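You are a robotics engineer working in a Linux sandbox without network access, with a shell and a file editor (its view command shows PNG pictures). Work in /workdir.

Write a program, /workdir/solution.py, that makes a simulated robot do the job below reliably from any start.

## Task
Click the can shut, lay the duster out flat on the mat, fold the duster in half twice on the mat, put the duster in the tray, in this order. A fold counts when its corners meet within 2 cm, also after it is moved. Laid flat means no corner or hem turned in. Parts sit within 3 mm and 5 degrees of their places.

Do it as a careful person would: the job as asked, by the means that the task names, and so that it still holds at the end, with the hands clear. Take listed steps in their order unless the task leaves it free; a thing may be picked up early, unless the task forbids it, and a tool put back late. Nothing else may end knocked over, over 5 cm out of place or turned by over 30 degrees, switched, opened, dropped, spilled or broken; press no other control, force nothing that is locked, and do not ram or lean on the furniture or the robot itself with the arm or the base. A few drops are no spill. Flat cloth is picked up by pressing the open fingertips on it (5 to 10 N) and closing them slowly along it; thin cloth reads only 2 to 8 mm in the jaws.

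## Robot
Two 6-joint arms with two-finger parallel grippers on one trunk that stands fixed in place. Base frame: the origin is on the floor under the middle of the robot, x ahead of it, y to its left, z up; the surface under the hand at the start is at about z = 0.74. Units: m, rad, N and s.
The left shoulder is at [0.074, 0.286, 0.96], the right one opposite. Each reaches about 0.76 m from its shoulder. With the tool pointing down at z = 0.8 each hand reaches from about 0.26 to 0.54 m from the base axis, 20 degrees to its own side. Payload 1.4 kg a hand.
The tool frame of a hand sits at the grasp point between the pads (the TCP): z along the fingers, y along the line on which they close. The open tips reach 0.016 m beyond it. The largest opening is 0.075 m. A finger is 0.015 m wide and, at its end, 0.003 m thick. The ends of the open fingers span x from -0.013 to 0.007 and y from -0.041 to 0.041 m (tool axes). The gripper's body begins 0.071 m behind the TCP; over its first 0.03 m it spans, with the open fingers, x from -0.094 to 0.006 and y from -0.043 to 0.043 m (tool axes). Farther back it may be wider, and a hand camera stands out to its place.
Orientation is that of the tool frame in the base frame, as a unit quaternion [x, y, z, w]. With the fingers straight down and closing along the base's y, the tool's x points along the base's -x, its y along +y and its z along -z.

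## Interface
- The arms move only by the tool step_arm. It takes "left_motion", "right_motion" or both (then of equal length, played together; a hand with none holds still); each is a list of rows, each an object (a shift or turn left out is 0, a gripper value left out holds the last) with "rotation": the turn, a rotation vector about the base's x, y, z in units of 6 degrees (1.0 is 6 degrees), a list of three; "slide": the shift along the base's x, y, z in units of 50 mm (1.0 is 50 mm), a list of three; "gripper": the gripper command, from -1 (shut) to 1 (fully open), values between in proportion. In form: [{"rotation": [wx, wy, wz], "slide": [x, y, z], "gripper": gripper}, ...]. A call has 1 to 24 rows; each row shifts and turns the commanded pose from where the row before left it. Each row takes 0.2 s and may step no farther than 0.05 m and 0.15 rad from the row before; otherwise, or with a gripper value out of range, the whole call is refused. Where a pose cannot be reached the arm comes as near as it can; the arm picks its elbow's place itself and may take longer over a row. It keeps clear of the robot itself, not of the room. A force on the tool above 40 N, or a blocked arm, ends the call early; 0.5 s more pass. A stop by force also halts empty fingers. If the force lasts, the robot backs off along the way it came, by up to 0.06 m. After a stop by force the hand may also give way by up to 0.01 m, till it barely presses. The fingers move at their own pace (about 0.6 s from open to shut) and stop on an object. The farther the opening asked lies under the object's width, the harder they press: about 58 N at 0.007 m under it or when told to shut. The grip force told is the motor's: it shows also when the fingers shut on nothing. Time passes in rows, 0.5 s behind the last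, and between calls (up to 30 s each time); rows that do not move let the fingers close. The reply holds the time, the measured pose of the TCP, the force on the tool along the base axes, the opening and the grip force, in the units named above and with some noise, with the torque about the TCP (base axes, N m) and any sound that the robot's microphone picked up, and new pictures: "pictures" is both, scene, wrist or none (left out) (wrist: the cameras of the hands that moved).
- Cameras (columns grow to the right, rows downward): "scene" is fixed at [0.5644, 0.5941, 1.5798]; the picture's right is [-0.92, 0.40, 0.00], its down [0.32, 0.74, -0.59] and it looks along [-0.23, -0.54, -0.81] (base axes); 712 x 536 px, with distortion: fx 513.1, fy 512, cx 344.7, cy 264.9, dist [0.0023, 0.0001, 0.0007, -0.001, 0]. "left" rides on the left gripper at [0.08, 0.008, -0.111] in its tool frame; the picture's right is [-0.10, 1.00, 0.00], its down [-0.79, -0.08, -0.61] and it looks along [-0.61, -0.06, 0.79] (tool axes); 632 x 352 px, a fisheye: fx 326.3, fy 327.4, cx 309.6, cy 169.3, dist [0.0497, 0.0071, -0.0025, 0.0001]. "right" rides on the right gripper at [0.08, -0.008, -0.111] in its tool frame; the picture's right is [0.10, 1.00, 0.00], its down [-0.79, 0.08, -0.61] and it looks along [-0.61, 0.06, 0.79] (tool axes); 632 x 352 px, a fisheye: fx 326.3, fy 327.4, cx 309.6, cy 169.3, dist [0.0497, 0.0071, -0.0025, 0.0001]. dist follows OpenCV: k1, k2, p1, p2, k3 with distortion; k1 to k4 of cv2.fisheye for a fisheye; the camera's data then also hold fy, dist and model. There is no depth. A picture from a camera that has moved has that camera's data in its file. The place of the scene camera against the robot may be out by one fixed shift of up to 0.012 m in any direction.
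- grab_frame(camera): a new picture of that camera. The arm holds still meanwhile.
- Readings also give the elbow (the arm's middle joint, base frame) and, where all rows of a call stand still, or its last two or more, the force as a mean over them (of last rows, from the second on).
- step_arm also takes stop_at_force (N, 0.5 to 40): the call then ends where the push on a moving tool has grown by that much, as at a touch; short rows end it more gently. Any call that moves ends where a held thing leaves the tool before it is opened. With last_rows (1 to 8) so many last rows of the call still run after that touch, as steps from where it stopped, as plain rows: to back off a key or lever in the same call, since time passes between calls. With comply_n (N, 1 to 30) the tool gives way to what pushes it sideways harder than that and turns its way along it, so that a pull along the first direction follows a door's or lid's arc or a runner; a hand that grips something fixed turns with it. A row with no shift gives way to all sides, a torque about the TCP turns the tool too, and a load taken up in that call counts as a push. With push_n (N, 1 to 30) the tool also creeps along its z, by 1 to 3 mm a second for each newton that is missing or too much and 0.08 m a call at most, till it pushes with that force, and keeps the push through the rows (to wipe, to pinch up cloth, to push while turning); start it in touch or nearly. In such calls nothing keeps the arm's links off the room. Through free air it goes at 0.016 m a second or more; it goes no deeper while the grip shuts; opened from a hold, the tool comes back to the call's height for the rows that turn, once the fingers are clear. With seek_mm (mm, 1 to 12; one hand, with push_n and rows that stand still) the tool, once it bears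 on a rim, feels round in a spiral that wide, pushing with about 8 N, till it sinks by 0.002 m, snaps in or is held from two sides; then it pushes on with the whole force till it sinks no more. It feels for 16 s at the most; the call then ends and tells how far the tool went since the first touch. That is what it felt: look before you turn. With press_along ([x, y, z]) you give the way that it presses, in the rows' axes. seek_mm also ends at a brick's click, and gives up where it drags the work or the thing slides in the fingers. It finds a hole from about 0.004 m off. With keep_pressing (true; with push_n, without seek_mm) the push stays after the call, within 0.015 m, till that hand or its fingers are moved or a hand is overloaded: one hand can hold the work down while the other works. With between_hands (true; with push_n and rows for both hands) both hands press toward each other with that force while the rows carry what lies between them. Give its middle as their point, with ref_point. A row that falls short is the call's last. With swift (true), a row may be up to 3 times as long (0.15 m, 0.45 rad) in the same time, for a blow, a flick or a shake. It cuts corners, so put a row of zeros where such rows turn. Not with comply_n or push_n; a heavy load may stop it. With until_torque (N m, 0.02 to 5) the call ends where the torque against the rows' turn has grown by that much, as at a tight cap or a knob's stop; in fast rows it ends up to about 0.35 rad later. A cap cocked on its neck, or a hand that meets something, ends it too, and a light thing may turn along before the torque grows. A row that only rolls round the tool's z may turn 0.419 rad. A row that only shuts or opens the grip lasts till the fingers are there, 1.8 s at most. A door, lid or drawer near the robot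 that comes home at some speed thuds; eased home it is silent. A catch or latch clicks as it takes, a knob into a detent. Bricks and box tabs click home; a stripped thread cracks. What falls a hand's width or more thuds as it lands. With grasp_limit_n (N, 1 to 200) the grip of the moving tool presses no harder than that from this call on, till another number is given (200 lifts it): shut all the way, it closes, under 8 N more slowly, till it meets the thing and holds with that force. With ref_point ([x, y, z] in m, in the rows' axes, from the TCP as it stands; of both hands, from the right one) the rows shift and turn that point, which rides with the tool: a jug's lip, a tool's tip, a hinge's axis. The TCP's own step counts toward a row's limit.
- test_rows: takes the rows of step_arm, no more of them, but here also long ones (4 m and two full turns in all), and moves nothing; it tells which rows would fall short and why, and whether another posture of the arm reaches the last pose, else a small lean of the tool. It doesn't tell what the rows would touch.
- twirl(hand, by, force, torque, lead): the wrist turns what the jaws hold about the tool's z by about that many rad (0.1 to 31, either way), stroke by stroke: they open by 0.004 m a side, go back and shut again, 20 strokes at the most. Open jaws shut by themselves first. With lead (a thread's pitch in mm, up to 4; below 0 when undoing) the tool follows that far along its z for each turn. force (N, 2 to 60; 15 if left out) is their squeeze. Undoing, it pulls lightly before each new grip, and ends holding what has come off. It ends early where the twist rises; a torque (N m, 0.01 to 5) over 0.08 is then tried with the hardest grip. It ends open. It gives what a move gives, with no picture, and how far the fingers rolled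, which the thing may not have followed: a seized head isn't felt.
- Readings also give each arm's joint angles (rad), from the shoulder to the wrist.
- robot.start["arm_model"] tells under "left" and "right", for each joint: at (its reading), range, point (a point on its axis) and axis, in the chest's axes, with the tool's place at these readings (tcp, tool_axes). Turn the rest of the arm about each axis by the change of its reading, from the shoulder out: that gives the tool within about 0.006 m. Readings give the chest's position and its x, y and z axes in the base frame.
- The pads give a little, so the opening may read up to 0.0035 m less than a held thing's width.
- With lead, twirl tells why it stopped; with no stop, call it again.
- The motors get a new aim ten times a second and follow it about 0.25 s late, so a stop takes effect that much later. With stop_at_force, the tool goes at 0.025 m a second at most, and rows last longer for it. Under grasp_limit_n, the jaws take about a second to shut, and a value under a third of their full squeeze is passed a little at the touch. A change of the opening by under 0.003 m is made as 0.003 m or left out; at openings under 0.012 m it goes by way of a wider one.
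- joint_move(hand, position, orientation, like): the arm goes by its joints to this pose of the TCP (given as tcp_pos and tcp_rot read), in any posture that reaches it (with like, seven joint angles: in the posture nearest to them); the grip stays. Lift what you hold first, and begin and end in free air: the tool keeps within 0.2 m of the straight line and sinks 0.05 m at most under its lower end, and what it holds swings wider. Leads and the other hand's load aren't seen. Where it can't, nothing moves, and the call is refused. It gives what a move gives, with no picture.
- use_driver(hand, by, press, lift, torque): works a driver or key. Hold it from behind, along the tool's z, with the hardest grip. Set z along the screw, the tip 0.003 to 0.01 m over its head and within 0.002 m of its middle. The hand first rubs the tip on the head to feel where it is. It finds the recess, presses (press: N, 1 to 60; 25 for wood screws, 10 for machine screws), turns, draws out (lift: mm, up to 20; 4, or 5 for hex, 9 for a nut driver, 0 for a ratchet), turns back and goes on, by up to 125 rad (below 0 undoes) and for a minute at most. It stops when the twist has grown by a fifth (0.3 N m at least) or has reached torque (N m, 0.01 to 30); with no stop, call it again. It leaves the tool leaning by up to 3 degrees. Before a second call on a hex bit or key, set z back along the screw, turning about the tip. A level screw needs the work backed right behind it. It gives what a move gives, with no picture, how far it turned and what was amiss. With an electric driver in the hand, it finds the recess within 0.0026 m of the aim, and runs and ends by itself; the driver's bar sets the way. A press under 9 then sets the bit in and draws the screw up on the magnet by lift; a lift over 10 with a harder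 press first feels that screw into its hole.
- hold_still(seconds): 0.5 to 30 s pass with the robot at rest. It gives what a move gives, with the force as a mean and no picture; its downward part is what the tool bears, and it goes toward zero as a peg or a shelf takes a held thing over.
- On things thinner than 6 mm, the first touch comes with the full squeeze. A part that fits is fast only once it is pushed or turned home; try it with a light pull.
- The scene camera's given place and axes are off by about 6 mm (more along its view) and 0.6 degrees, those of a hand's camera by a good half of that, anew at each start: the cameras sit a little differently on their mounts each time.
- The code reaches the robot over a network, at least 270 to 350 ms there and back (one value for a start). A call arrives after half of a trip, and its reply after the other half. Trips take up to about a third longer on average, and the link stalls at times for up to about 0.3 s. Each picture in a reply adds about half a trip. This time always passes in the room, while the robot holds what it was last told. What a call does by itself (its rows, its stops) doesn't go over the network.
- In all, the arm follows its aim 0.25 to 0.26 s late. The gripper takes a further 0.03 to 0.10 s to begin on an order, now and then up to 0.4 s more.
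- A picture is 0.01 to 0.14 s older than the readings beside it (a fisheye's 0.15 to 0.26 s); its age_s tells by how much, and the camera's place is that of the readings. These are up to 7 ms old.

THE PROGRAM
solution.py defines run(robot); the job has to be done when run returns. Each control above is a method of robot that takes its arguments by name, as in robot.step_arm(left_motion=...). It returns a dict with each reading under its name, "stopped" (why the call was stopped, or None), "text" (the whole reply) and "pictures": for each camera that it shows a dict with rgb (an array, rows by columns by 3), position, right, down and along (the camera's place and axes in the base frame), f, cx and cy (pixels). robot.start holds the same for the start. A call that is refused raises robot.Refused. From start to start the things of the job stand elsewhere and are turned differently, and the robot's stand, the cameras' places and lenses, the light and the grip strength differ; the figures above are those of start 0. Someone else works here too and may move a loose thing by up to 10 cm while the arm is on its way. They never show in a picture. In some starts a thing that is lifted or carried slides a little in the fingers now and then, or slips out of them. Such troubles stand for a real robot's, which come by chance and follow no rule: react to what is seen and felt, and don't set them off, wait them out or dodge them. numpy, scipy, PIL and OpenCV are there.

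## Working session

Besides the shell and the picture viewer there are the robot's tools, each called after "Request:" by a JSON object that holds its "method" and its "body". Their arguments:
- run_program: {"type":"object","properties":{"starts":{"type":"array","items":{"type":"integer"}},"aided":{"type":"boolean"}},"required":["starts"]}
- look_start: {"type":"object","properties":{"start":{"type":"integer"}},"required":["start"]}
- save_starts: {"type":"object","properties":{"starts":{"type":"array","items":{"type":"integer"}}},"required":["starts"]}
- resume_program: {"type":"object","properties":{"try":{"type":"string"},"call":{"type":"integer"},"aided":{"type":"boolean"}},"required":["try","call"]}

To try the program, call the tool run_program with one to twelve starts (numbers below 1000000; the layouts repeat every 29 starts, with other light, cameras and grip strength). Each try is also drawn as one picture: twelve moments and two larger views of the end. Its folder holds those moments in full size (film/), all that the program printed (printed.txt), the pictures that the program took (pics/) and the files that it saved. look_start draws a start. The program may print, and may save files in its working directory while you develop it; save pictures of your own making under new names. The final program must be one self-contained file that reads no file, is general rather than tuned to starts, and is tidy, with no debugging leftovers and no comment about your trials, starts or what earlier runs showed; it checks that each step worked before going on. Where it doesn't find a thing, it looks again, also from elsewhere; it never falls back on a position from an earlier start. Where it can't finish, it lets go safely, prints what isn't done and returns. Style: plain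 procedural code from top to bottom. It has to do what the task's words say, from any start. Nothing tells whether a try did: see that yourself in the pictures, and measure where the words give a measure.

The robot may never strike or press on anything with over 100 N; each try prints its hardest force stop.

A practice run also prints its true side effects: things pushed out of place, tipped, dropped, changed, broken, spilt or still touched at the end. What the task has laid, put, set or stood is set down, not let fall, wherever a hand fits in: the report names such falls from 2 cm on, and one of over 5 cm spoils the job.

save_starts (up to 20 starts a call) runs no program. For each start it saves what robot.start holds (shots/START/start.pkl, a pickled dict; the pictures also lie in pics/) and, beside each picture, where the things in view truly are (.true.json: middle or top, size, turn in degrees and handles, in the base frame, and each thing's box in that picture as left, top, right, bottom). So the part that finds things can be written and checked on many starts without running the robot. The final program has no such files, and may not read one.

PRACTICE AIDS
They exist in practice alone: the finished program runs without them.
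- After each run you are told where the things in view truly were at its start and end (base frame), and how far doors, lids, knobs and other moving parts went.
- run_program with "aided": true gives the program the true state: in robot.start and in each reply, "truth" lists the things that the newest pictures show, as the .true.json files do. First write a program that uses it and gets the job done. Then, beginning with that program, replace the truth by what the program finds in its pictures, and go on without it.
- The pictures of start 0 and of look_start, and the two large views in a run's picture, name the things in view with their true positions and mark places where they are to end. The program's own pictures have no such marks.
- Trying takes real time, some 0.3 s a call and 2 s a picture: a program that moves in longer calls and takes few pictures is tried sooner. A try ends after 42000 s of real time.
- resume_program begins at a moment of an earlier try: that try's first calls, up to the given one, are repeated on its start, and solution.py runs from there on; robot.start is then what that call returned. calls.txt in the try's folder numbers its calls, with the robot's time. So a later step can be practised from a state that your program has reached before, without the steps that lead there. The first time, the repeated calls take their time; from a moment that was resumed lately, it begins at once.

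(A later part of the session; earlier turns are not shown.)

```bash
cd /workdir/dev; cat fold.py
```

```text
# ---------------------------------------------------------------- folding

def hem_ends(view, ends, yaw):
    """A hem's two corners, found near where they are expected, and the place on the hem midway between them."""
    middle = np.mean(ends, axis=0)
    parts = duster_borders(view, middle, 0.19)
    found = [outermost(parts, heading(tip - middle - HEM / 2 * direction(yaw)), tip, 0.035) for tip in ends]
    print(" ends", [c and (round(c["angle"]), round(c["blunt"] * 1000)) for c in found]) #dbg
    ends = np.array([corner["tip"] if corner else tip for corner, tip in zip(found, ends)])
    middle = ends.mean(0)
    hem = outermost(parts, yaw + 180, middle, 0.02)
    return ends, middle + ((hem["point"] - middle) @ direction(yaw) if hem else 0) * direction(yaw)


def take_side(hand, near, far):
    """Pinch a side hem midway between its corners; if they then lie unequally far from the fingers, smooth it and pinch anew."""
    along, ends, back = unit(far - near), (near, far), 0.003
    yaw = heading(along) - 90 * SIDE[hand]
    for attempt, (inside, width) in enumerate(((0.006, 0.046), (0.008, 0.046), (0.006, 0.048), (0.014, 0.056))):
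        spot = np.mean(ends, axis=0)
        view = hover(hand, spot + 0.03 * direction(yaw), posed(hand, above(spot, 0.12), yaw)[1], 0.13)
        ends, spot = hem_ends(view, ends, yaw)
        t = side_truth(view, hand, "side", spot, yaw) #dbg
        spot = spot + inside * direction(yaw) - back * along
        R = posed(hand, above(spot, 0), yaw)[1]
        travel({hand: (above(spot, 0.04), R)}, 0.08, {hand: width})
        if pinch(hand, spot, R, width):
            shift([hand], 0.01 * UP, rest=2, pictures="wrist")
            drawn, _ = hem_ends(hand_view(hand), ends + width / 2 * np.array([along, -along]), yaw)
            surplus = 2 * (pose(hand)[0][:2] - drawn.mean(0)) @ along
            u = side_truth(views(False)[hand], hand, "drawn", pose(hand)[0][:2], yaw); print(" middle %s got %.0f surplus %.0f:%.0f" % (hand[0], (S["pinched"] - t) @ along * 1000, surplus * 1000, 2000 * (pose(hand)[0][:2] - u) @ along)) #dbg
            if abs(surplus + 0.004) < 0.011 + 0.003 * attempt:
                return True
            back = 0.003 + np.clip(surplus / 8, -0.004, 0.004)
            move({hand: (above(aim(hand)[0], 0.008), R)}, 0.012)
            press([hand], 0, 5, **PRESS)
            grip([hand], width * np.array([0.2, 0.4, 0.6, 0.8, 1, 1, 1]), **PRESS)
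    return False


def check_corner(hand, corner, inward, level):
    """Look closely at a folded corner; gives its tip, how far apart its layers end and where the top one does."""
    spot = corner + 0.03 * direction(inward)
    view = hover(hand, spot, posed(hand, above(spot, 0.08), inward)[1], 0.075)
    keep_view(view, hand, sys._getframe(1).f_code.co_name, *layer_gap(view, corner, inward, level)[:2], inward, level) #dbg
    return layer_gap(view, corner, inward, level)


def tug(hand, spot, by, yaw):
    """Slide only the top layer along under a light fingertip."""
    if stand({hand: posed(hand, above(spot, 0.007), yaw)}, 0) and press([hand], 0, 7, **dict(PRESS, push_n=3)):
        shift([hand], np.r_[by, 0], 0.004, rest=1, **dict(PRESS, push_n=3))
    move({hand: (above(pose(hand)[0], 0.06), aim(hand)[1])}, 0.02)


def corners_meet(four):
    """Whether the duster's own four corners meet on the mat; a top one that falls short is tugged, one that is rolled back stroked."""
    inward = heading(four[2]["tip"] - four[0]["tip"])
    corner, gap, top = check_corner("right", four[0]["tip"], inward, 0.007)
    for attempt in range(3):
        if gap < S["meet"] - 0.002 * (attempt == 0):
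            break
        if attempt != 1 and 0.006 < length(corner - top) < 0.035:
            print(" tug", (corner - top) * 1000) #dbg
            tug("right", top + 0.022 * direction(inward), corner - top, inward)
        elif attempt < 2:
            park(["right"])
            for back in (0.05, 0.012):
                iron("left", corner + back * direction(inward), inward + 180)
            park(["left"])
        corner, gap, top = check_corner("right", corner, inward, 0.007)
    return gap < S["meet"]


def fold_once(four):
    """Lift the duster by the middles of its side hems till its halves hang together, and draw them flat onto the mat."""
    if not (take_side("right", four[0]["tip"], four[1]["tip"]) and take_side("left", four[3]["tip"], four[2]["tip"])):
        set_down()
        steer(four, 90, 0)
        return False
    span = min(length((pose("left")[0] - pose("right")[0])[:2]), HEM - 0.016) - 0.003
    start = np.array([max(0.305, S["mat"][0] - 0.145), S["mat"][1]])
    sweep(between_hands(), 0, span, [(0.0, 0.06), (0.0, 0.2)], 90)
    sweep(start, 0, span, [(-0.05, 0.2)], 90)
    sweep(start, 0, span, [(-0.045, 0.165), (0.015, 0.115), (0.09, 0.045), (0.13, 0.012)], 90)
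    settle(side_by_side(start + [0.13, 0], 0, span, 0.008, 90), 0.002, 2)
    grip(HANDS, [0.016] * 3)
    shift(HANDS, np.array([0.038, 0, 0]), 0.008, rest=1)
    release(HANDS)
    S["doubled"] = -135
    pairs("released") #dbg
    four, _ = four_corners(find_duster()[0])
    return bool(four) and max(check_corner(hand, four[k]["tip"], -45 * SIDE[hand], 0.003)[1] for hand, k in (("left", 3), ("right", 0))) < S["meet"]


def find_strip():
    """The middles of the right and left ends of the duster, if it lies folded once on the mat."""
    border, sure = find_duster()
    four, sides = four_corners(border)
    print("strip? %.3f" % area_of(border), sides, four and [(round(c["angle"]), round(c["blunt"] * 1000)) for c in four]); pairs(" truly") #dbg
    if not (0.44 < area_of(border) < 0.54 and sides[::2].min() > 0.265 and np.abs(sides[1::2] - HEM / 2 + 0.006).max() < 0.02 and beyond_mat(border) < 0.01):
        return None
    return (four[0]["tip"] + four[1]["tip"]) / 2, (four[2]["tip"] + four[3]["tip"]) / 2


def find_end(spot, inward, yaw):
    """Look at an end of the folded duster from above; gives its right and left corners, seen from outside, or None."""
    view = hover("left", spot - 0.035 * direction(yaw), posed("left", above(spot, 0.1), yaw)[1], 0.13, OPEN)
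    ends = []
    for side in (-1, 1):
        near = spot + side * HEM / 4 * direction(inward + 90)
        tips = [c["tip"] for c in corners_in(view, spot, 0.14, 0.004) if abs(wrap(c["inward"] - inward + 45 * side)) < 30
                and 55 < c["angle"] < 125 and max(c["hems"]) > 0.02 and length(c["tip"] - near) < 0.03]
        ends.append(min(tips, key=lambda tip: tip @ direction(inward - 45 * side), default=near))
    print(" end", ends) #dbg
    return ends


def scoop(hand, spot, yaw, step, width, push, draw=0.0):
    """One finger pins the layers down; the other slides along the mat and pushes their edges up into a ridge against it."""
    way = direction(yaw - 90)
    middle = spot + (width / 2 - 0.006 - draw) * way
    upright = posed(hand, above(middle, 0), yaw, most=40)[1]

    def astride(gap):
        return tilted(upright, way, np.degrees(step / max(gap + 0.003, 0.025)) + 1.1)

    travel({hand: (above(middle - 0.006 * way, 0.046), astride(width))}, 0.06, {hand: width})
    if not (lower(hand, above(middle, 0.011), astride(width)) and press([hand], width, 7, **push)):
        return False
    film(hand, "r%.1f" % np.degrees(pose(hand)[1][2, 1])); trace = ["slid %.0f" % (length(middle - pose(hand)[0][:2]) * 1000)] #dbg
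    middle = pose(hand)[0][:2] + draw * way
    S["pinched"] = middle + (width / 2 - 0.006) * way
    for gap in np.linspace(width, 0, 6)[1:]:
        ahead = middle + (width - max(gap, 0.006)) / 2 * way - pose(hand)[0][:2]
        goal = aim(hand)[0] + np.r_[ahead, 0], astride(gap) @ pose(hand)[1].T @ aim(hand)[1]
        if not play({hand: line(hand, aim(hand), goal, rows=2)}, {hand: [gap + width / 10, gap]}, **push):
            grip([hand], [opening(hand)] * 4, **push)
            trace.append("STOP") #dbg
        trace.append("%.1f/%.0f/%.0f" % (np.degrees(abs(pose(hand)[1][2, 1]) - abs(astride(gap)[2, 1])), (middle + (width - opening(hand)) / 2 * way - pose(hand)[0][:2]) @ way * 1000, S["reply"][hand + "_wrist_force"][2])) #dbg
    shut([hand], 1)
    print(" scoop", *trace, "o %.1f" % (opening(hand) * 1000)); film(hand, "o%.1f" % (opening(hand) * 1000)) #dbg
    return holding([hand])


def let_go(hand, way):
    """Open the fingers, nudge the ridge that they held over toward the hem and rise."""
    grip([hand], [0.02, 0.03, 0.03, 0.03])
    shift([hand], np.r_[0.02 * way, 0.0], 0.01)
    shift([hand], 0.05 * UP)


def lift_clear(hand, way, yaw, place, thickness):
    """Lift what was scooped up off its place; if it is too thin for all layers, or one stays lying there, lay it back."""
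    start = pose(hand)[0][:2]
    if opening(hand) > thickness:
        carry(hand, start, way, yaw, [(0.025, 0.03), (0.06, 0.055)], pictures="wrist")
        _, log, seen = overhead(hand_view(hand), place, 0.008, 0.002, 0.002)
        print(" behind %.2f seen %.2f" % (colour(log, "yellow").mean(), seen.mean())); film(hand, "lift"); pairs("lifted") #dbg
        if holding([hand]) and (colour(log, "yellow") & seen).sum() < 0.4 * seen.sum() + 3:
            return True
        carry(hand, start, way, yaw, [(0.025, 0.03)])
    carry(hand, start, way, yaw, [(0.0, 0.014)])
    let_go(hand, -way)
    iron(hand, start - 0.045 * way, heading(-way))
    return False


def fold_again(right, left, attempt):
    """Scoop up the strip's left end, carry it over to just short of the right end and smooth its hem out."""
    hand, face, width = "left", heading(left - right), (0.046, 0.056, 0.046)[attempt]
    (d, c), (b, a) = find_end(left, face + 180, face - 90), find_end(right, face, face - 90)
    goal = a + 0.002 * unit(a - b)
    yaw, way, spot = heading(c - d), unit(goal - d), d + (0.42, 0.4, 0.5)[attempt] * (c - d)
    if not (scoop(hand, spot, yaw, 0.0019, width, dict(PRESS, push_n=12), 0.005)
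            and lift_clear(hand, way, yaw, spot + 0.016 * way, (0.0034, 0.0034, 0.0)[attempt])):
        return False
    start, yaw = S["pinched"], 2 * heading(way) + 180 - yaw
    far = (d + goal - 2 * start) @ way - 0.004
    carry(hand, start, way, yaw, [(0.11, 0.07), (far - 0.06, 0.055), (far - 0.015, 0.022)])
    settle({hand: (above(start + far * way, 0.014), aim(hand)[1])}, 0.002, 2)
    film(hand, "coming"); pairs("coming") #dbg
    let_go(hand, way)
    for share in (0.55, 0.18):
        iron(hand, a + share * (b - a) - 0.008 * way, heading(way))
    return True


def square_corners(border, face=0.0):
    """An outline's corners if it is that of the duster folded twice, else None."""
    print("square? %.3f" % area_of(border), np.array(cv2.minAreaRect(border.astype(np.float32))[1]) if len(border) else [0]); pairs(" truly") #dbg
    if 0.21 < area_of(border) < 0.3 and all(0.13 < side < 0.18 for side in cv2.minAreaRect(border.astype(np.float32))[1]):
        return four_corners(border, face)[0]
    return None


def stow(four, attempt):
    """Take the folded duster by its closed corner, where all layers pull alike, and draw it over the rim into the tray."""
    hand, width = "left", (0.047, 0.052, 0.047)[attempt]
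    S["tray"] = search_tray() or S["tray"]
    face, spot = heading(four[2]["tip"] - four[0]["tip"]), four[2]["point"]
    view = hover(hand, spot + 0.02 * direction(face - 90), posed(hand, above(spot, 0), face - 90, most=40)[1], 0.08)
    corner = outermost(duster_borders(view, spot, 0.1, 0.005), face, spot, 0.04)
    if corner is None or not scoop(hand, corner["point"], face - 90, 0.0024, width, dict(PRESS, push_n=9.5)):
        return False
    pairs("scooped") #dbg
    if opening(hand) < (0.0028, 0.0024, 0.0015)[attempt]:
        release([hand], 0.04)
        return False
    carry(hand, pose(hand)[0][:2], direction(face), face - 90, [(0.0, 0.03), (0.01, 0.045)])
    middle, face = S["tray"][0], wrap(S["tray"][1], 90) + 50
    carry(hand, middle, direction(face), face - 90, [(-0.15, 0.07), (-0.06, 0.09), (0.01, 0.09)])
    pairs("rim") #dbg
    if not holding([hand]):
        return False
    carry(hand, middle, direction(face), face - 90, [(0.04, 0.03), (0.058, 0.01)])
    release([hand], 0.04)
    return True


def lies_in_tray():
    """Whether the duster lies in the tray as a small square whose corners meet."""
    set_down()
    middle, turn = S["tray"]
    four = square_corners(duster_border(overlook("left", middle, 0.2), middle, 0.19, 0.01)[0], turn)
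    return (four is not None and length((four[0]["tip"] + four[2]["tip"]) / 2 - middle) < 0.035
            and check_corner("left", four[0]["tip"], heading(four[2]["tip"] - four[0]["tip"]), 0.012)[1] < S["meet"])
```

```bash
cd /workdir/dev; cat cloth.py
```

```text
# ---------------------------------------------------------------- holding the duster

PRESS = {"push_n": 7, "press_along": [0, 0, -1]}
AWKWARD = 3.5
HANG = 0.345


def obstacles(hand):
    """Posts on the can, the tray and the other hand."""
    other = OTHER[hand]
    return np.vstack([ring(S["can"], 0.03, 0.045), tray_posts(*S["tray"]), hand_points(*pose(other), opening(other))])


def facing(hand, xy, yaw, lean=0, width=0.04):
    """The cheapest way to stand on a point with the fingers facing about along yaw: its cost and the hand's turn."""
    p, posts, best = above(xy, 0.0), obstacles(hand), (np.inf, None)
    for off in (0, 15, -15, 30, -30, 45, -45):
        if abs(off) / 30 < best[0]:
            R = posed(hand, p, yaw + off, lean)[1]
            cost = (abs(off) / 30 + 4 * (1 + R[2, 2]) + 30 * max(0, 0.2 - margin(hand, p, R))
                    + 300 * max(0, 0.015 - clearance(hand_points(p, R, width), posts)))
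            best = min(best, (cost, R), key=lambda choice: choice[0])
    return best


def tilted(R, way, degrees):
    """The hand's turn with its side toward this way raised."""
    return rot(np.radians(degrees) * np.r_[way[1], -way[0], 0]) @ R


def pinch(hand, xy, R, width=0.04, level=0.008):
    """Press the open fingertips down, close them slowly and lift a little."""
    if not lower(hand, above(xy, level), R, widths={hand: width}):
        return False
    press([hand], width, 5, **PRESS)
    z, roll = height(hand), np.degrees(pose(hand)[1][2, 1]); off = (pose(hand)[0][:2] - xy) @ R[:2, :2] * 1000 #dbg
    shut([hand], 6, **PRESS)
    S["pinched"] = pose(hand)[0][:2]
    move({hand: (above(aim(hand)[0], 0.02), R)}, 0.012, rest=1)
    print(" pinch %s %s w %.0f roll %.1f/%.1f lean %.0f off %.0f %.0f z %.1f up %.0f o %.1f" % (hand, sys._getframe(1).f_code.co_name, width * 1000, np.degrees(R[2, 1]), roll, np.degrees(np.arcsin(-R[2, 0])), *off, z * 1000, height(hand) * 1000, opening(hand) * 1000)) #dbg
    return holding([hand]) and opening(hand) > 0.0012


def take_corner(hand, corner, bite):
    """Pinch a corner this far in from its tip, after a close look at it; a miss is followed by another kind of bite."""
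    for deeper, width, tilt in ((0, 0.058, 0), (0.003, 0.045, 0), (0.004, 0.06, 2), (0.006, 0.06, -2)):
        cost, R = facing(hand, corner["point"], corner["inward"], width=width)
        if cost > AWKWARD:
            continue
        parts = duster_borders(hover(hand, corner["point"], R, 0.07, width), corner["point"], 0.1)
        corner = outermost(parts, corner["inward"] + 180, corner["point"], 0.04)
        if corner is None:
            return False
        if pinch(hand, corner["point"] + (bite + deeper) * direction(corner["inward"]), tilted(R, R[:, 1], tilt), width):
            return True
    return False


def take_tip(hand, tip, inward):
    """Creep up on a tip that stands out of the heap till the fingers catch its very end."""
    outward = -direction(inward)
    for distance in (0.14, 0.06):
        cost, R = facing(hand, tip + 0.01 * outward, inward, 20)
        if cost > AWKWARD:
            return False
        border, sure = duster_border(hover(hand, tip, R, distance), tip, 0.12, 0.012)
        near = border[sure & (np.linalg.norm(border - tip, axis=1) < 0.3 * distance)]
        if not len(near):
            return False
        tip = near[np.argmax(near @ outward)]
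    ahead = unit(-R[:2, 0])
    if not lower(hand, above(tip - 0.014 * ahead, 0.004), R):
        return False
    for k in range(7):
        if shut([hand]) and opening(hand) > 0.0014:
            print(" crept", k, opening(hand)) #dbg
            return True
        grip([hand], [0.04])
        settle({hand: (above(tip + (0.005 * k - 0.009) * ahead, 0.004), R)}, 0, 1)
    return False


def take_end(hand, corner):
    """Take a corner by its very tip, or else by a pinch."""
    return take_tip(hand, corner["point"], corner["inward"]) or take_corner(hand, corner, 0.004)


def take_patch(hand, xy, level):
    """Pinch up whatever lies on top at a point."""
    cost, R = facing(hand, xy, heading(xy - shoulder(hand)[:2]))
    travel({hand: (above(xy, 0.08), R)}, 0.1, {hand: 0.04})
    return cost < AWKWARD and pinch(hand, xy, R, level=level)


def side_by_side(middle, face, span, level, toe=35):
    """Poses for both hands, level and turned toward each other."""
    return {hand: reaching(hand, above(middle + side * span / 2 * direction(face + 90), level), tool(face - side * toe))
            for hand, side in SIDE.items()}


def sweep(start, face, span, stops, toe=35, **options):
    """Carry both hands side by side through stops: each a way ahead of the start and a height. True if both still hold."""
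    paths, last = {hand: [] for hand in HANDS}, {hand: aim(hand) for hand in HANDS}
    for ahead, level in stops:
        goals = side_by_side(start + ahead * direction(face), face, span, level, toe)
        rows = max(len(line(hand, last[hand], goals[hand], 0.025)) for hand in HANDS)
        for hand in HANDS:
            paths[hand] += line(hand, last[hand], goals[hand], rows=rows)
        last = goals
    play({hand: path + [None] * 2 for hand, path in paths.items()}, **options)
    return holding(HANDS)


def carry(hand, start, way, yaw, stops, **options):
    """Take one hand through stops: each a way from the start and a height."""
    path, last = [], aim(hand)
    for ahead, level in stops:
        goal = reaching(hand, *posed(hand, above(start + ahead * way, level), yaw))
        path, last = path + line(hand, last, goal, 0.018), goal
    return play({hand: path + [None] * 2}, **options)


def release(hands, width=0.016):
    grip(hands, [width] * 3)
    move({hand: reaching(hand, aim(hand)[0] - 0.06 * aim(hand)[1][:, 2], aim(hand)[1]) for hand in hands}, 0.015)


def stand(goals, width):
    """Bring the hands just over these poses, ready to press down."""
    travel({hand: (p + 0.035 * UP, R) for hand, (p, R) in goals.items()}, 0.08, {hand: width for hand in goals})
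    return settle({hand: (p + 0.025 * UP, R) for hand, (p, R) in goals.items()}, 0.004, loose=0.012)


def iron(hand, hem, outward):
    """Smooth the duster toward a place on its hem: one finger pins it down and the other strokes outward as the hand opens."""
    way, gaps = direction(outward), np.linspace(0, 0.072, 9)[1:]
    pin = above(hem - 0.066 * way, 0.003)
    yaw = heading(pin - shoulder(hand))
    if stand({hand: (pin, tilted(posed(hand, pin, yaw + wrap(outward + 90 - yaw, 180), most=40)[1], way, 3.5))}, 0) and press([hand], 0, 9, **PRESS):
        p, R = aim(hand)
        play({hand: [(p + np.r_[gap / 2 * way, 0.025 * gap], R) for gap in gaps] + [None]}, {hand: gaps}, **PRESS)
    move({hand: (above(pose(hand)[0], 0.06), aim(hand)[1])}, 0.02)


def spread(corners):
    """Undo the pinch at corners: stand astride the ridge that it left and open the fingers."""
    spots = {hand: c["point"] + 0.03 * direction(c["inward"]) for hand, c in corners.items()}
    turns = {hand: facing(hand, spots[hand], wrap(c["inward"], 180), width=0.05) for hand, c in corners.items()}
    goals = {hand: (above(spots[hand], 0.003), R) for hand, (cost, R) in turns.items() if cost < AWKWARD}
    if goals:
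        if stand(goals, 0.02):
            press(goals, 0.02, 9, **PRESS)
            grip(goals, [0.03, 0.04] + [0.05] * 4, **PRESS)
        shift(goals, 0.08 * UP, 0.02)


def set_down():
    """Lower what the hands still hold of the duster, let go of it and draw the hands back."""
    hands = [hand for hand in HANDS if holding([hand])]
    if hands:
        move({hand: reaching(hand, above(aim(hand)[0], 0.015), aim(hand)[1]) for hand in hands}, 0.025, rest=1)
        release(hands)
    park()


# ---------------------------------------------------------------- laying the duster flat

def near_edge():
    return max(S["mat"][0] - S["mat"][3] + 0.02, 0.245)


def between_hands():
    return (aim("left")[0] + aim("right")[0])[:2] / 2


def find_duster(level=0.003):
    """With the hands out of the way, the duster's outline from the scene picture, or else from a hand's camera."""
    set_down()
    centre, view = S["mat"][:2], look()
    can, score = find_disc(view, LID, S["can"], 0.15, 0.045)
    S["can"] = can if score > 0.35 else S["can"]
    border, sure = duster_border(view, centre + [0.02, 0], 0.48, level)
    for hand, spot in (("right", (0.05, -0.22)), ("left", (0, 0)), ("right", (0, -0.4)), ("left", (0, 0.3))):
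        if area_of(border) > 0.06 and sure.mean() > 0.5:
            break
        seen = duster_border(overlook(hand, centre + spot), centre + spot, 0.3, level)
        border, sure = max((border, sure), seen, key=lambda found: area_of(found[0]))
        park([hand])
    return border, sure


def take_two(four):
    """Take the two near corners of a duster that lies mostly open."""
    face = heading(four[3]["tip"] - four[0]["tip"]) - 90
    return abs(wrap(face)) < 40 and all(take_corner(hand, dict(corner, inward=face - 45 * SIDE[hand]), 0.004)
                                        for hand, corner in (("right", four[0]), ("left", four[3])))


def take_top(border, outward):
    """Take only the top layer of a folded duster, inside the corner that points this way; gives the hand, or None."""
    tip = border[np.argmax(border @ direction(outward))]
    for inside in (0.045, 0.07, 0.1):
        spot = tip - inside * direction(outward)
        hand = "right" if length(spot - shoulder("right")[:2]) < 0.52 else "left"
        if take_patch(hand, spot, 0.02):
            return hand
        park([hand])
    return None


def take_one(border, sure, attempt):
    """Take a corner that lies clear, else a tip of the heap or its middle; gives the hand, or None."""
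    middle = border.mean(0)
    corners = [(facing(hand, c["tip"], c["inward"])[0] + SIDE[hand] - 10 * min(c["hems"]), hand, c)
               for c in corners_of(border, sure) if c["clean"] and area_of(border) > 0.55 for hand in HANDS]
    for _, hand, corner in sorted(corners, key=lambda choice: choice[0])[:2]:
        if take_corner(hand, corner, 0.008):
            return hand
        park()
    hand = min(HANDS, key=lambda hand: length(middle - shoulder(hand)[:2]) + (0.12, 0.12, -0.02)[attempt % 3] * SIDE[hand])
    seen = duster_border(overlook(hand, middle, 0.2), middle, 0.19, 0.015)[0] if area_of(border) < 0.33 else border
    if area_of(seen) < 0.06:
        return None
    middle = (seen.min(0) + seen.max(0)) / 2
    for turn in np.roll([-135, 180, -90, 135], -attempt)[:3]:
        tip = seen[np.argmax(seen @ direction(turn * -SIDE[hand]))]
        if take_end(hand, {"point": tip, "inward": heading(middle - tip)}):
            return hand
    return hand if take_patch(hand, middle, 0.03) else None


def trail(hand, start, way, yaw, stops):
    """Let the duster hang from one hand, then draw it onto the mat so that its lowest point, a corner, trails behind."""
    if height(hand) < 0.2:
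        move({hand: reaching(hand, above(aim(hand)[0], 0.13), aim(hand)[1])}, 0.03)
        move({hand: posed(hand, above(aim(hand)[0], 0.2), heading(aim(hand)[0] - shoulder(hand)), 10, 60)}, 0.03)
    move({hand: posed(hand, above((start + aim(hand)[0][:2]) / 2, 0.42), yaw, 30, 70)}, 0.03)
    move({hand: posed(hand, above(start, 0.43), yaw, 30, 70)}, 0.03, rest=4)
    report(" hang") #dbg
    for along, level in stops:
        move({hand: posed(hand, above(start + along * direction(way), level), yaw, 20, 70)}, 0.025)
    return holding([hand])


def regrip(hand):
    """Lay the duster down away from the robot and take the corner that trails; gives the hand, or None."""
    start = np.array([0.3, min(S["mat"][1] - 0.05, 0.11)])
    trail(hand, start, 0, heading(start + [0.15, 0] - shoulder(hand)[:2]), [(0.0, 0.39), (0.08, 0.31), (0.25, 0.13), (0.3, 0.04)])
    tail = outermost([find_duster()], 180)
    print(" regrip", tail and (tail["tip"], round(tail["angle"]), tail["hems"])) #dbg
    for hand in ("right", "left"):
        if tail and take_end(hand, tail):
            return hand
        park([hand])
    return None


def take_hem(least):
    """Trail the duster from the right hand and, if it is long enough, take a hem near the trailing corner with the left."""
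    start = np.array([S["mat"][0] / 2 + 0.19, min(S["mat"][1] + 0.13, 0.265)])
    if not trail("right", start, -100, 70, [(0.0, 0.39), (0.1, 0.32), (0.31, 0.13)]):
        return False
    spot, held = start - [0, 0.01], pose("right")[0][:2]
    parts = duster_borders(hover("left", spot, posed("left", above(spot, 0.1), -80)[1], 0.17), spot, 0.19)
    tail = outermost(parts, 80)
    print(" tail", tail and (tail["tip"], round(tail["angle"]), tail["hems"], round(length(tail["point"] - held), 3))) #dbg
    if tail is None or length(tail["point"] - held) < least:
        return False
    side = 0 if tail["hems"][1] < 0.05 < tail["hems"][0] else 1
    border = np.vstack([border for border, _ in parts])
    spot = border[np.argmin(np.linalg.norm(border - tail["point"] - 0.06 * tail["ways"][side], axis=1))]
    inward = direction(heading(spot - tail["point"]) + (90, -90)[side])
    cost, R = facing("left", spot, heading(held - spot))
    if cost > AWKWARD:
        return False
    travel({"left": (above(spot + 0.012 * inward, 0.04), R)}, 0.06, {"left": 0.04})
    return any(pinch("left", spot + bite * inward, tilted(R, R[:, 1] * (R[:2, 1] @ inward), tilt))
               for bite, tilt in ((0.008, 3), (0.024, 0), (0.012, 5)))


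def take_neighbour():
    """Hang the duster between a corner and the far hem, lay the corner that hangs lowest on the mat and take it instead of the hem."""
    start = np.array([near_edge(), S["mat"][1]])
    sweep(start, 0, 0.26, [(0.06, 0.2)], 60)
    sweep(start, 0, 0.3, [(0.0, 0.27)], 60)
    if not sweep(start, 0, 0.3, [(0.0, 0.24), (0.1, 0.17), (0.27, 0.05)], 50):
        return False
    move({"left": reaching("left", aim("left")[0] - 0.03 * UP, aim("left")[1])}, 0.015, rest=1)
    grip(["left"], [0.02, 0.04, 0.04])
    spot, held = start + [0.07, 0], pose("right")[0][:2]
    corner = outermost(duster_borders(hover("left", spot, posed("left", above(spot, 0.1), -30)[1], 0.16), spot, 0.19), 170)
    print(" next", corner and (corner["tip"], round(corner["angle"]), corner["hems"], round(length(corner["tip"] - held), 3))); report(" wedge") #dbg
    return corner is not None and length(corner["point"] - held) > 0.17 and take_corner("left", corner, 0.008)


def open_out(hand):
    """From any hold on the duster, work on till the hands hold two neighbouring corners."""
    for least in (0.27, 0.27, 0.26, 0.2):
        if hand == "right" and take_hem(least) and take_neighbour():
            return True
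        park([OTHER[hand]])
        hand = holding([hand]) and regrip(hand)
        if not hand:
            break
    return False


def leave_corners(right, left):
    """Let go of the duster and, if it lies open, undo the pinch at these two of its four corners."""
    border, _ = find_duster()
    if area_of(border) > 0.8:
        four, _ = four_corners(border)
        spread({"right": four[right], "left": four[left]})


def lay_out(span):
    """Let the duster hang from two corners far out, then draw it flat onto the mat toward the robot."""
    start = np.array([max(S["mat"][0] - S["mat"][3] + 0.032, 0.262), S["mat"][1] + 0.005])
    far = next((ahead for ahead in np.arange(0.38, 0.28, -0.01)
                if min(margin(hand, *goal) for hand, goal in side_by_side(start + [ahead, 0], 0, span, 0.3).items()) > 0.15), 0.28)
    sweep(between_hands(), 0, span - 0.025, [(0.03, 0.15)])
    if sweep(start, 0, span - 0.01, [(far - 0.27, 0.32)]):
        sweep(start, 0, span, [(far, 0.3), (far - 0.01, 0.25), (far - 0.15, 0.17), (0.13, 0.095)])
        sweep(start, 0, span + 0.018, [(0.06, 0.04), (0.0, 0.012)])
    leave_corners(0, 3)


def turn_over(span):
    """Let the duster hang from two corners and draw it flat away from the robot, so that its other face is up."""
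    start = np.array([0.27, S["mat"][1]])
    if sweep(between_hands(), 0, span, [(0.06, 0.15), (0.08, HANG)]):
        sweep(start, 0, span, [(0.0, HANG)])
        sweep(start, 0, span, [(0.0, 0.26), (0.08, 0.18)])
        sweep(start, 0, span + 0.018, [(0.23, 0.08), (0.3, 0.035), (0.34, 0.012)], 60)
    leave_corners(1, 2)


def best_side(four, sides, stuck):
    """The side to hang the duster from, counted from the near one: it has true corners, and the duster is short across it."""
    faults = [abs(sides[k] - HEM + 0.007) + 0.5 * (sides[k - 1] + sides[k - 3])
              + sum(0.0003 * min(abs(c["angle"] - 90), 40) for c in (four[k - 1], four[k])) for k in range(4)]
    print(" faults", (np.array(faults) - 0.29) * 1000) #dbg
    return int(np.argmin(np.add(faults, [0.2 if stuck else -0.02, 0.008, 1, 0])))


def steer(four, by, diagonal):
    """Press on the corners of a diagonal and steer the duster to the mat's middle, turning it by this angle and pulling it taut."""
    right, left = four[diagonal]["point"], four[diagonal + 2]["point"]
    middle, goal = (right + left) / 2, np.array([max(S["mat"][0] - 0.03, 0.394), S["mat"][1]])
    radius, paths = length(left - right) / 2 - 0.045, {hand: [] for hand in HANDS}
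    for t in np.linspace(0, 1, 5 + 4 * int(abs(by) / 25)):
        for hand, side in SIDE.items():
            spot = middle + t * (goal - middle) + side * radius * direction(heading(left - right) + t * by)
            paths[hand].append(reaching(hand, above(spot, 0.0), tool((t - 0.5) * by - 15 * side)))
    going = stand({hand: paths[hand][0] for hand in HANDS}, 0) and press(HANDS, 0, 10, **PRESS)
    for k in range(1, len(paths["left"]), 4):
        going = going and play({hand: [(np.r_[p[:2], aim(hand)[0][2]], R) for p, R in paths[hand][k:k + 4]] for hand in HANDS}, **PRESS)
    ends = {hand: goal + side * (radius + 0.012) * direction(heading(left - right) + by) for hand, side in SIDE.items()}
    for _ in range(2):
        lag = {hand: np.clip(ends[hand] - pose(hand)[0][:2], -0.02, 0.02) for hand in HANDS}
        going = going and move({hand: (aim(hand)[0] + np.r_[lag[hand], 0], aim(hand)[1]) for hand in HANDS}, 0.006, rest=1, **PRESS)
    move({hand: (np.r_[pose(hand)[0][:2], aim(hand)[0][2]], aim(hand)[1]) for hand in HANDS}, 0.02)
    shift(HANDS, 0.08 * UP, 0.02)


def turned_in(border):
    """The corners that an open duster lacks, by number: where its outline ends there, and which way the tip should point."""
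    (middle, _, turn), ears = cv2.minAreaRect(border.astype(np.float32)), {}
    for k, corner in enumerate(four_corners(border)[0]):
        outward = wrap(turn, 90) - 135 + 90 * k
        reach = ((border - middle) @ direction(outward)).max()
        if corner["blunt"] > 0.008 or corner["angle"] > 110 or reach < 0.184:
            ears[k] = middle + reach * direction(outward), outward
    return ears


def diagonals(four):
    return [four[k + 2]["point"] - four[k]["point"] for k in (0, 1)]


def lies_flat(border, least):
    """Whether an outline is that of the whole duster, with no corner or hem turned in."""
    four, sides = four_corners(border)
    if four: print("flat? %.3f" % area_of(border), sides, np.array([*map(length, diagonals(four))]), [(round(c["angle"]), round(c["blunt"] * 1000)) for c in four], "%.3f" % beyond_mat(border)); report(" truly t=%.0f" % S["reply"]["time"]) #dbg
    return (area_of(border) > least and sides.min() > 0.26 and min(map(length, diagonals(four))) > 0.385
            and (area_of(border) > least + 0.025 or not turned_in(border)))


def well_placed(border, over):
    """Whether an outline lies square on the mat, give or take this much, where both hands can take its near corners."""
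    right, _, _, left = (corner["point"] for corner in four_corners(border)[0])
    return beyond_mat(border) < over and min(right[0], left[0]) > 0.232 and abs(heading(left - right) - 90) < 25


def smooth(turned):
    """If the duster lies open, pull it taut along its diagonals and stroke out corners that are turned in. Gives its outline."""
    (border, sure), diagonal, strokes = find_duster(), None, [0] * 4
    for turn in range(4):
        if area_of(border) < (0.8, 0.82, 0.87, 0.9)[turn] or (lies_flat(border, 0.945 - 0.005 * turn) and well_placed(border, 0.004)):
            break
        four, _ = four_corners(border)
        stroking = turn % 2 != turned or area_of(border) > 0.94
        ears = {k: ear for k, ear in turned_in(border).items() if stroking and strokes[k] < 2}
        print(" side", "".join("e%d" % k for k in ears) or "s") #dbg
        for k, (end, outward) in ears.items():
            iron(HANDS[k < 2], end + (0.012, 0.026)[strokes[k]] * direction(outward), outward)
            park([HANDS[k < 2]])
            strokes[k] += 1
        if not ears:
            diagonal = int(np.argmin([*map(length, diagonals(four))])) if diagonal is None else 1 - diagonal
            steer(four, 90 - heading(sum(diagonals(four))), diagonal)
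        border, sure = find_duster()
    return border, sure


def lay_flat():
    """Work the duster open till it lies flat on the mat within both hands' reach; gives its corners, or None."""
    passes, before, near_misses, tucked_under, doubled = 0, 0.0, 0, False, S.pop("doubled", None)
    for attempt in range(12):
        if S["reply"]["time"] > LIMIT: return None #dbg
        (border, sure), tucked_under = smooth(tucked_under), False
        if not len(border):
            continue
        (four, sides), area = four_corners(border), area_of(border)
        if lies_flat(border, max(0.895, 0.925 - 0.01 * near_misses)) and well_placed(border, 0.012):
            return four
        near_misses += area > 0.895
        if area > min(0.56 + 0.07 * passes, 0.8) and sides.max() > 0.25:
            side = best_side(four, sides, area < before + 0.3 * (0.95 - before))
            by = wrap(90 - heading(four[side - 1]["tip"] - four[side]["tip"]))
            tucked_under = area > 0.82 and bool({1, 2} & {(k - side) % 4 for k in turned_in(border)})
            print(" side", "NRFL"[side] + "O" * tucked_under, round(by)) #dbg
            if abs(by) > 30 or min(four[0]["point"][0], four[3]["point"][0]) < 0.232:
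                steer(four, np.clip(by, -100, 100), int(by < -20))
                four, sides = four_corners(find_duster()[0])
                report(" turned") #dbg
            passes, before, doubled = passes + 1, 0.0 if side or tucked_under else area, None
            if 0.18 < sides[0] < 0.33 and take_two(four):
                (turn_over if tucked_under else lay_out)(np.clip(sides[0], 0.245, 0.265))
        else:
            in_tray = length(border.mean(0) - S["tray"][0]) < 0.08
            hand = take_top(border, doubled or -135) if doubled or in_tray else take_one(border, sure, attempt)
            passes, before, doubled = 0, 0.0, None
            if hand and open_out(hand):
                lay_out(0.258)
                doubled = 135
    return None
```

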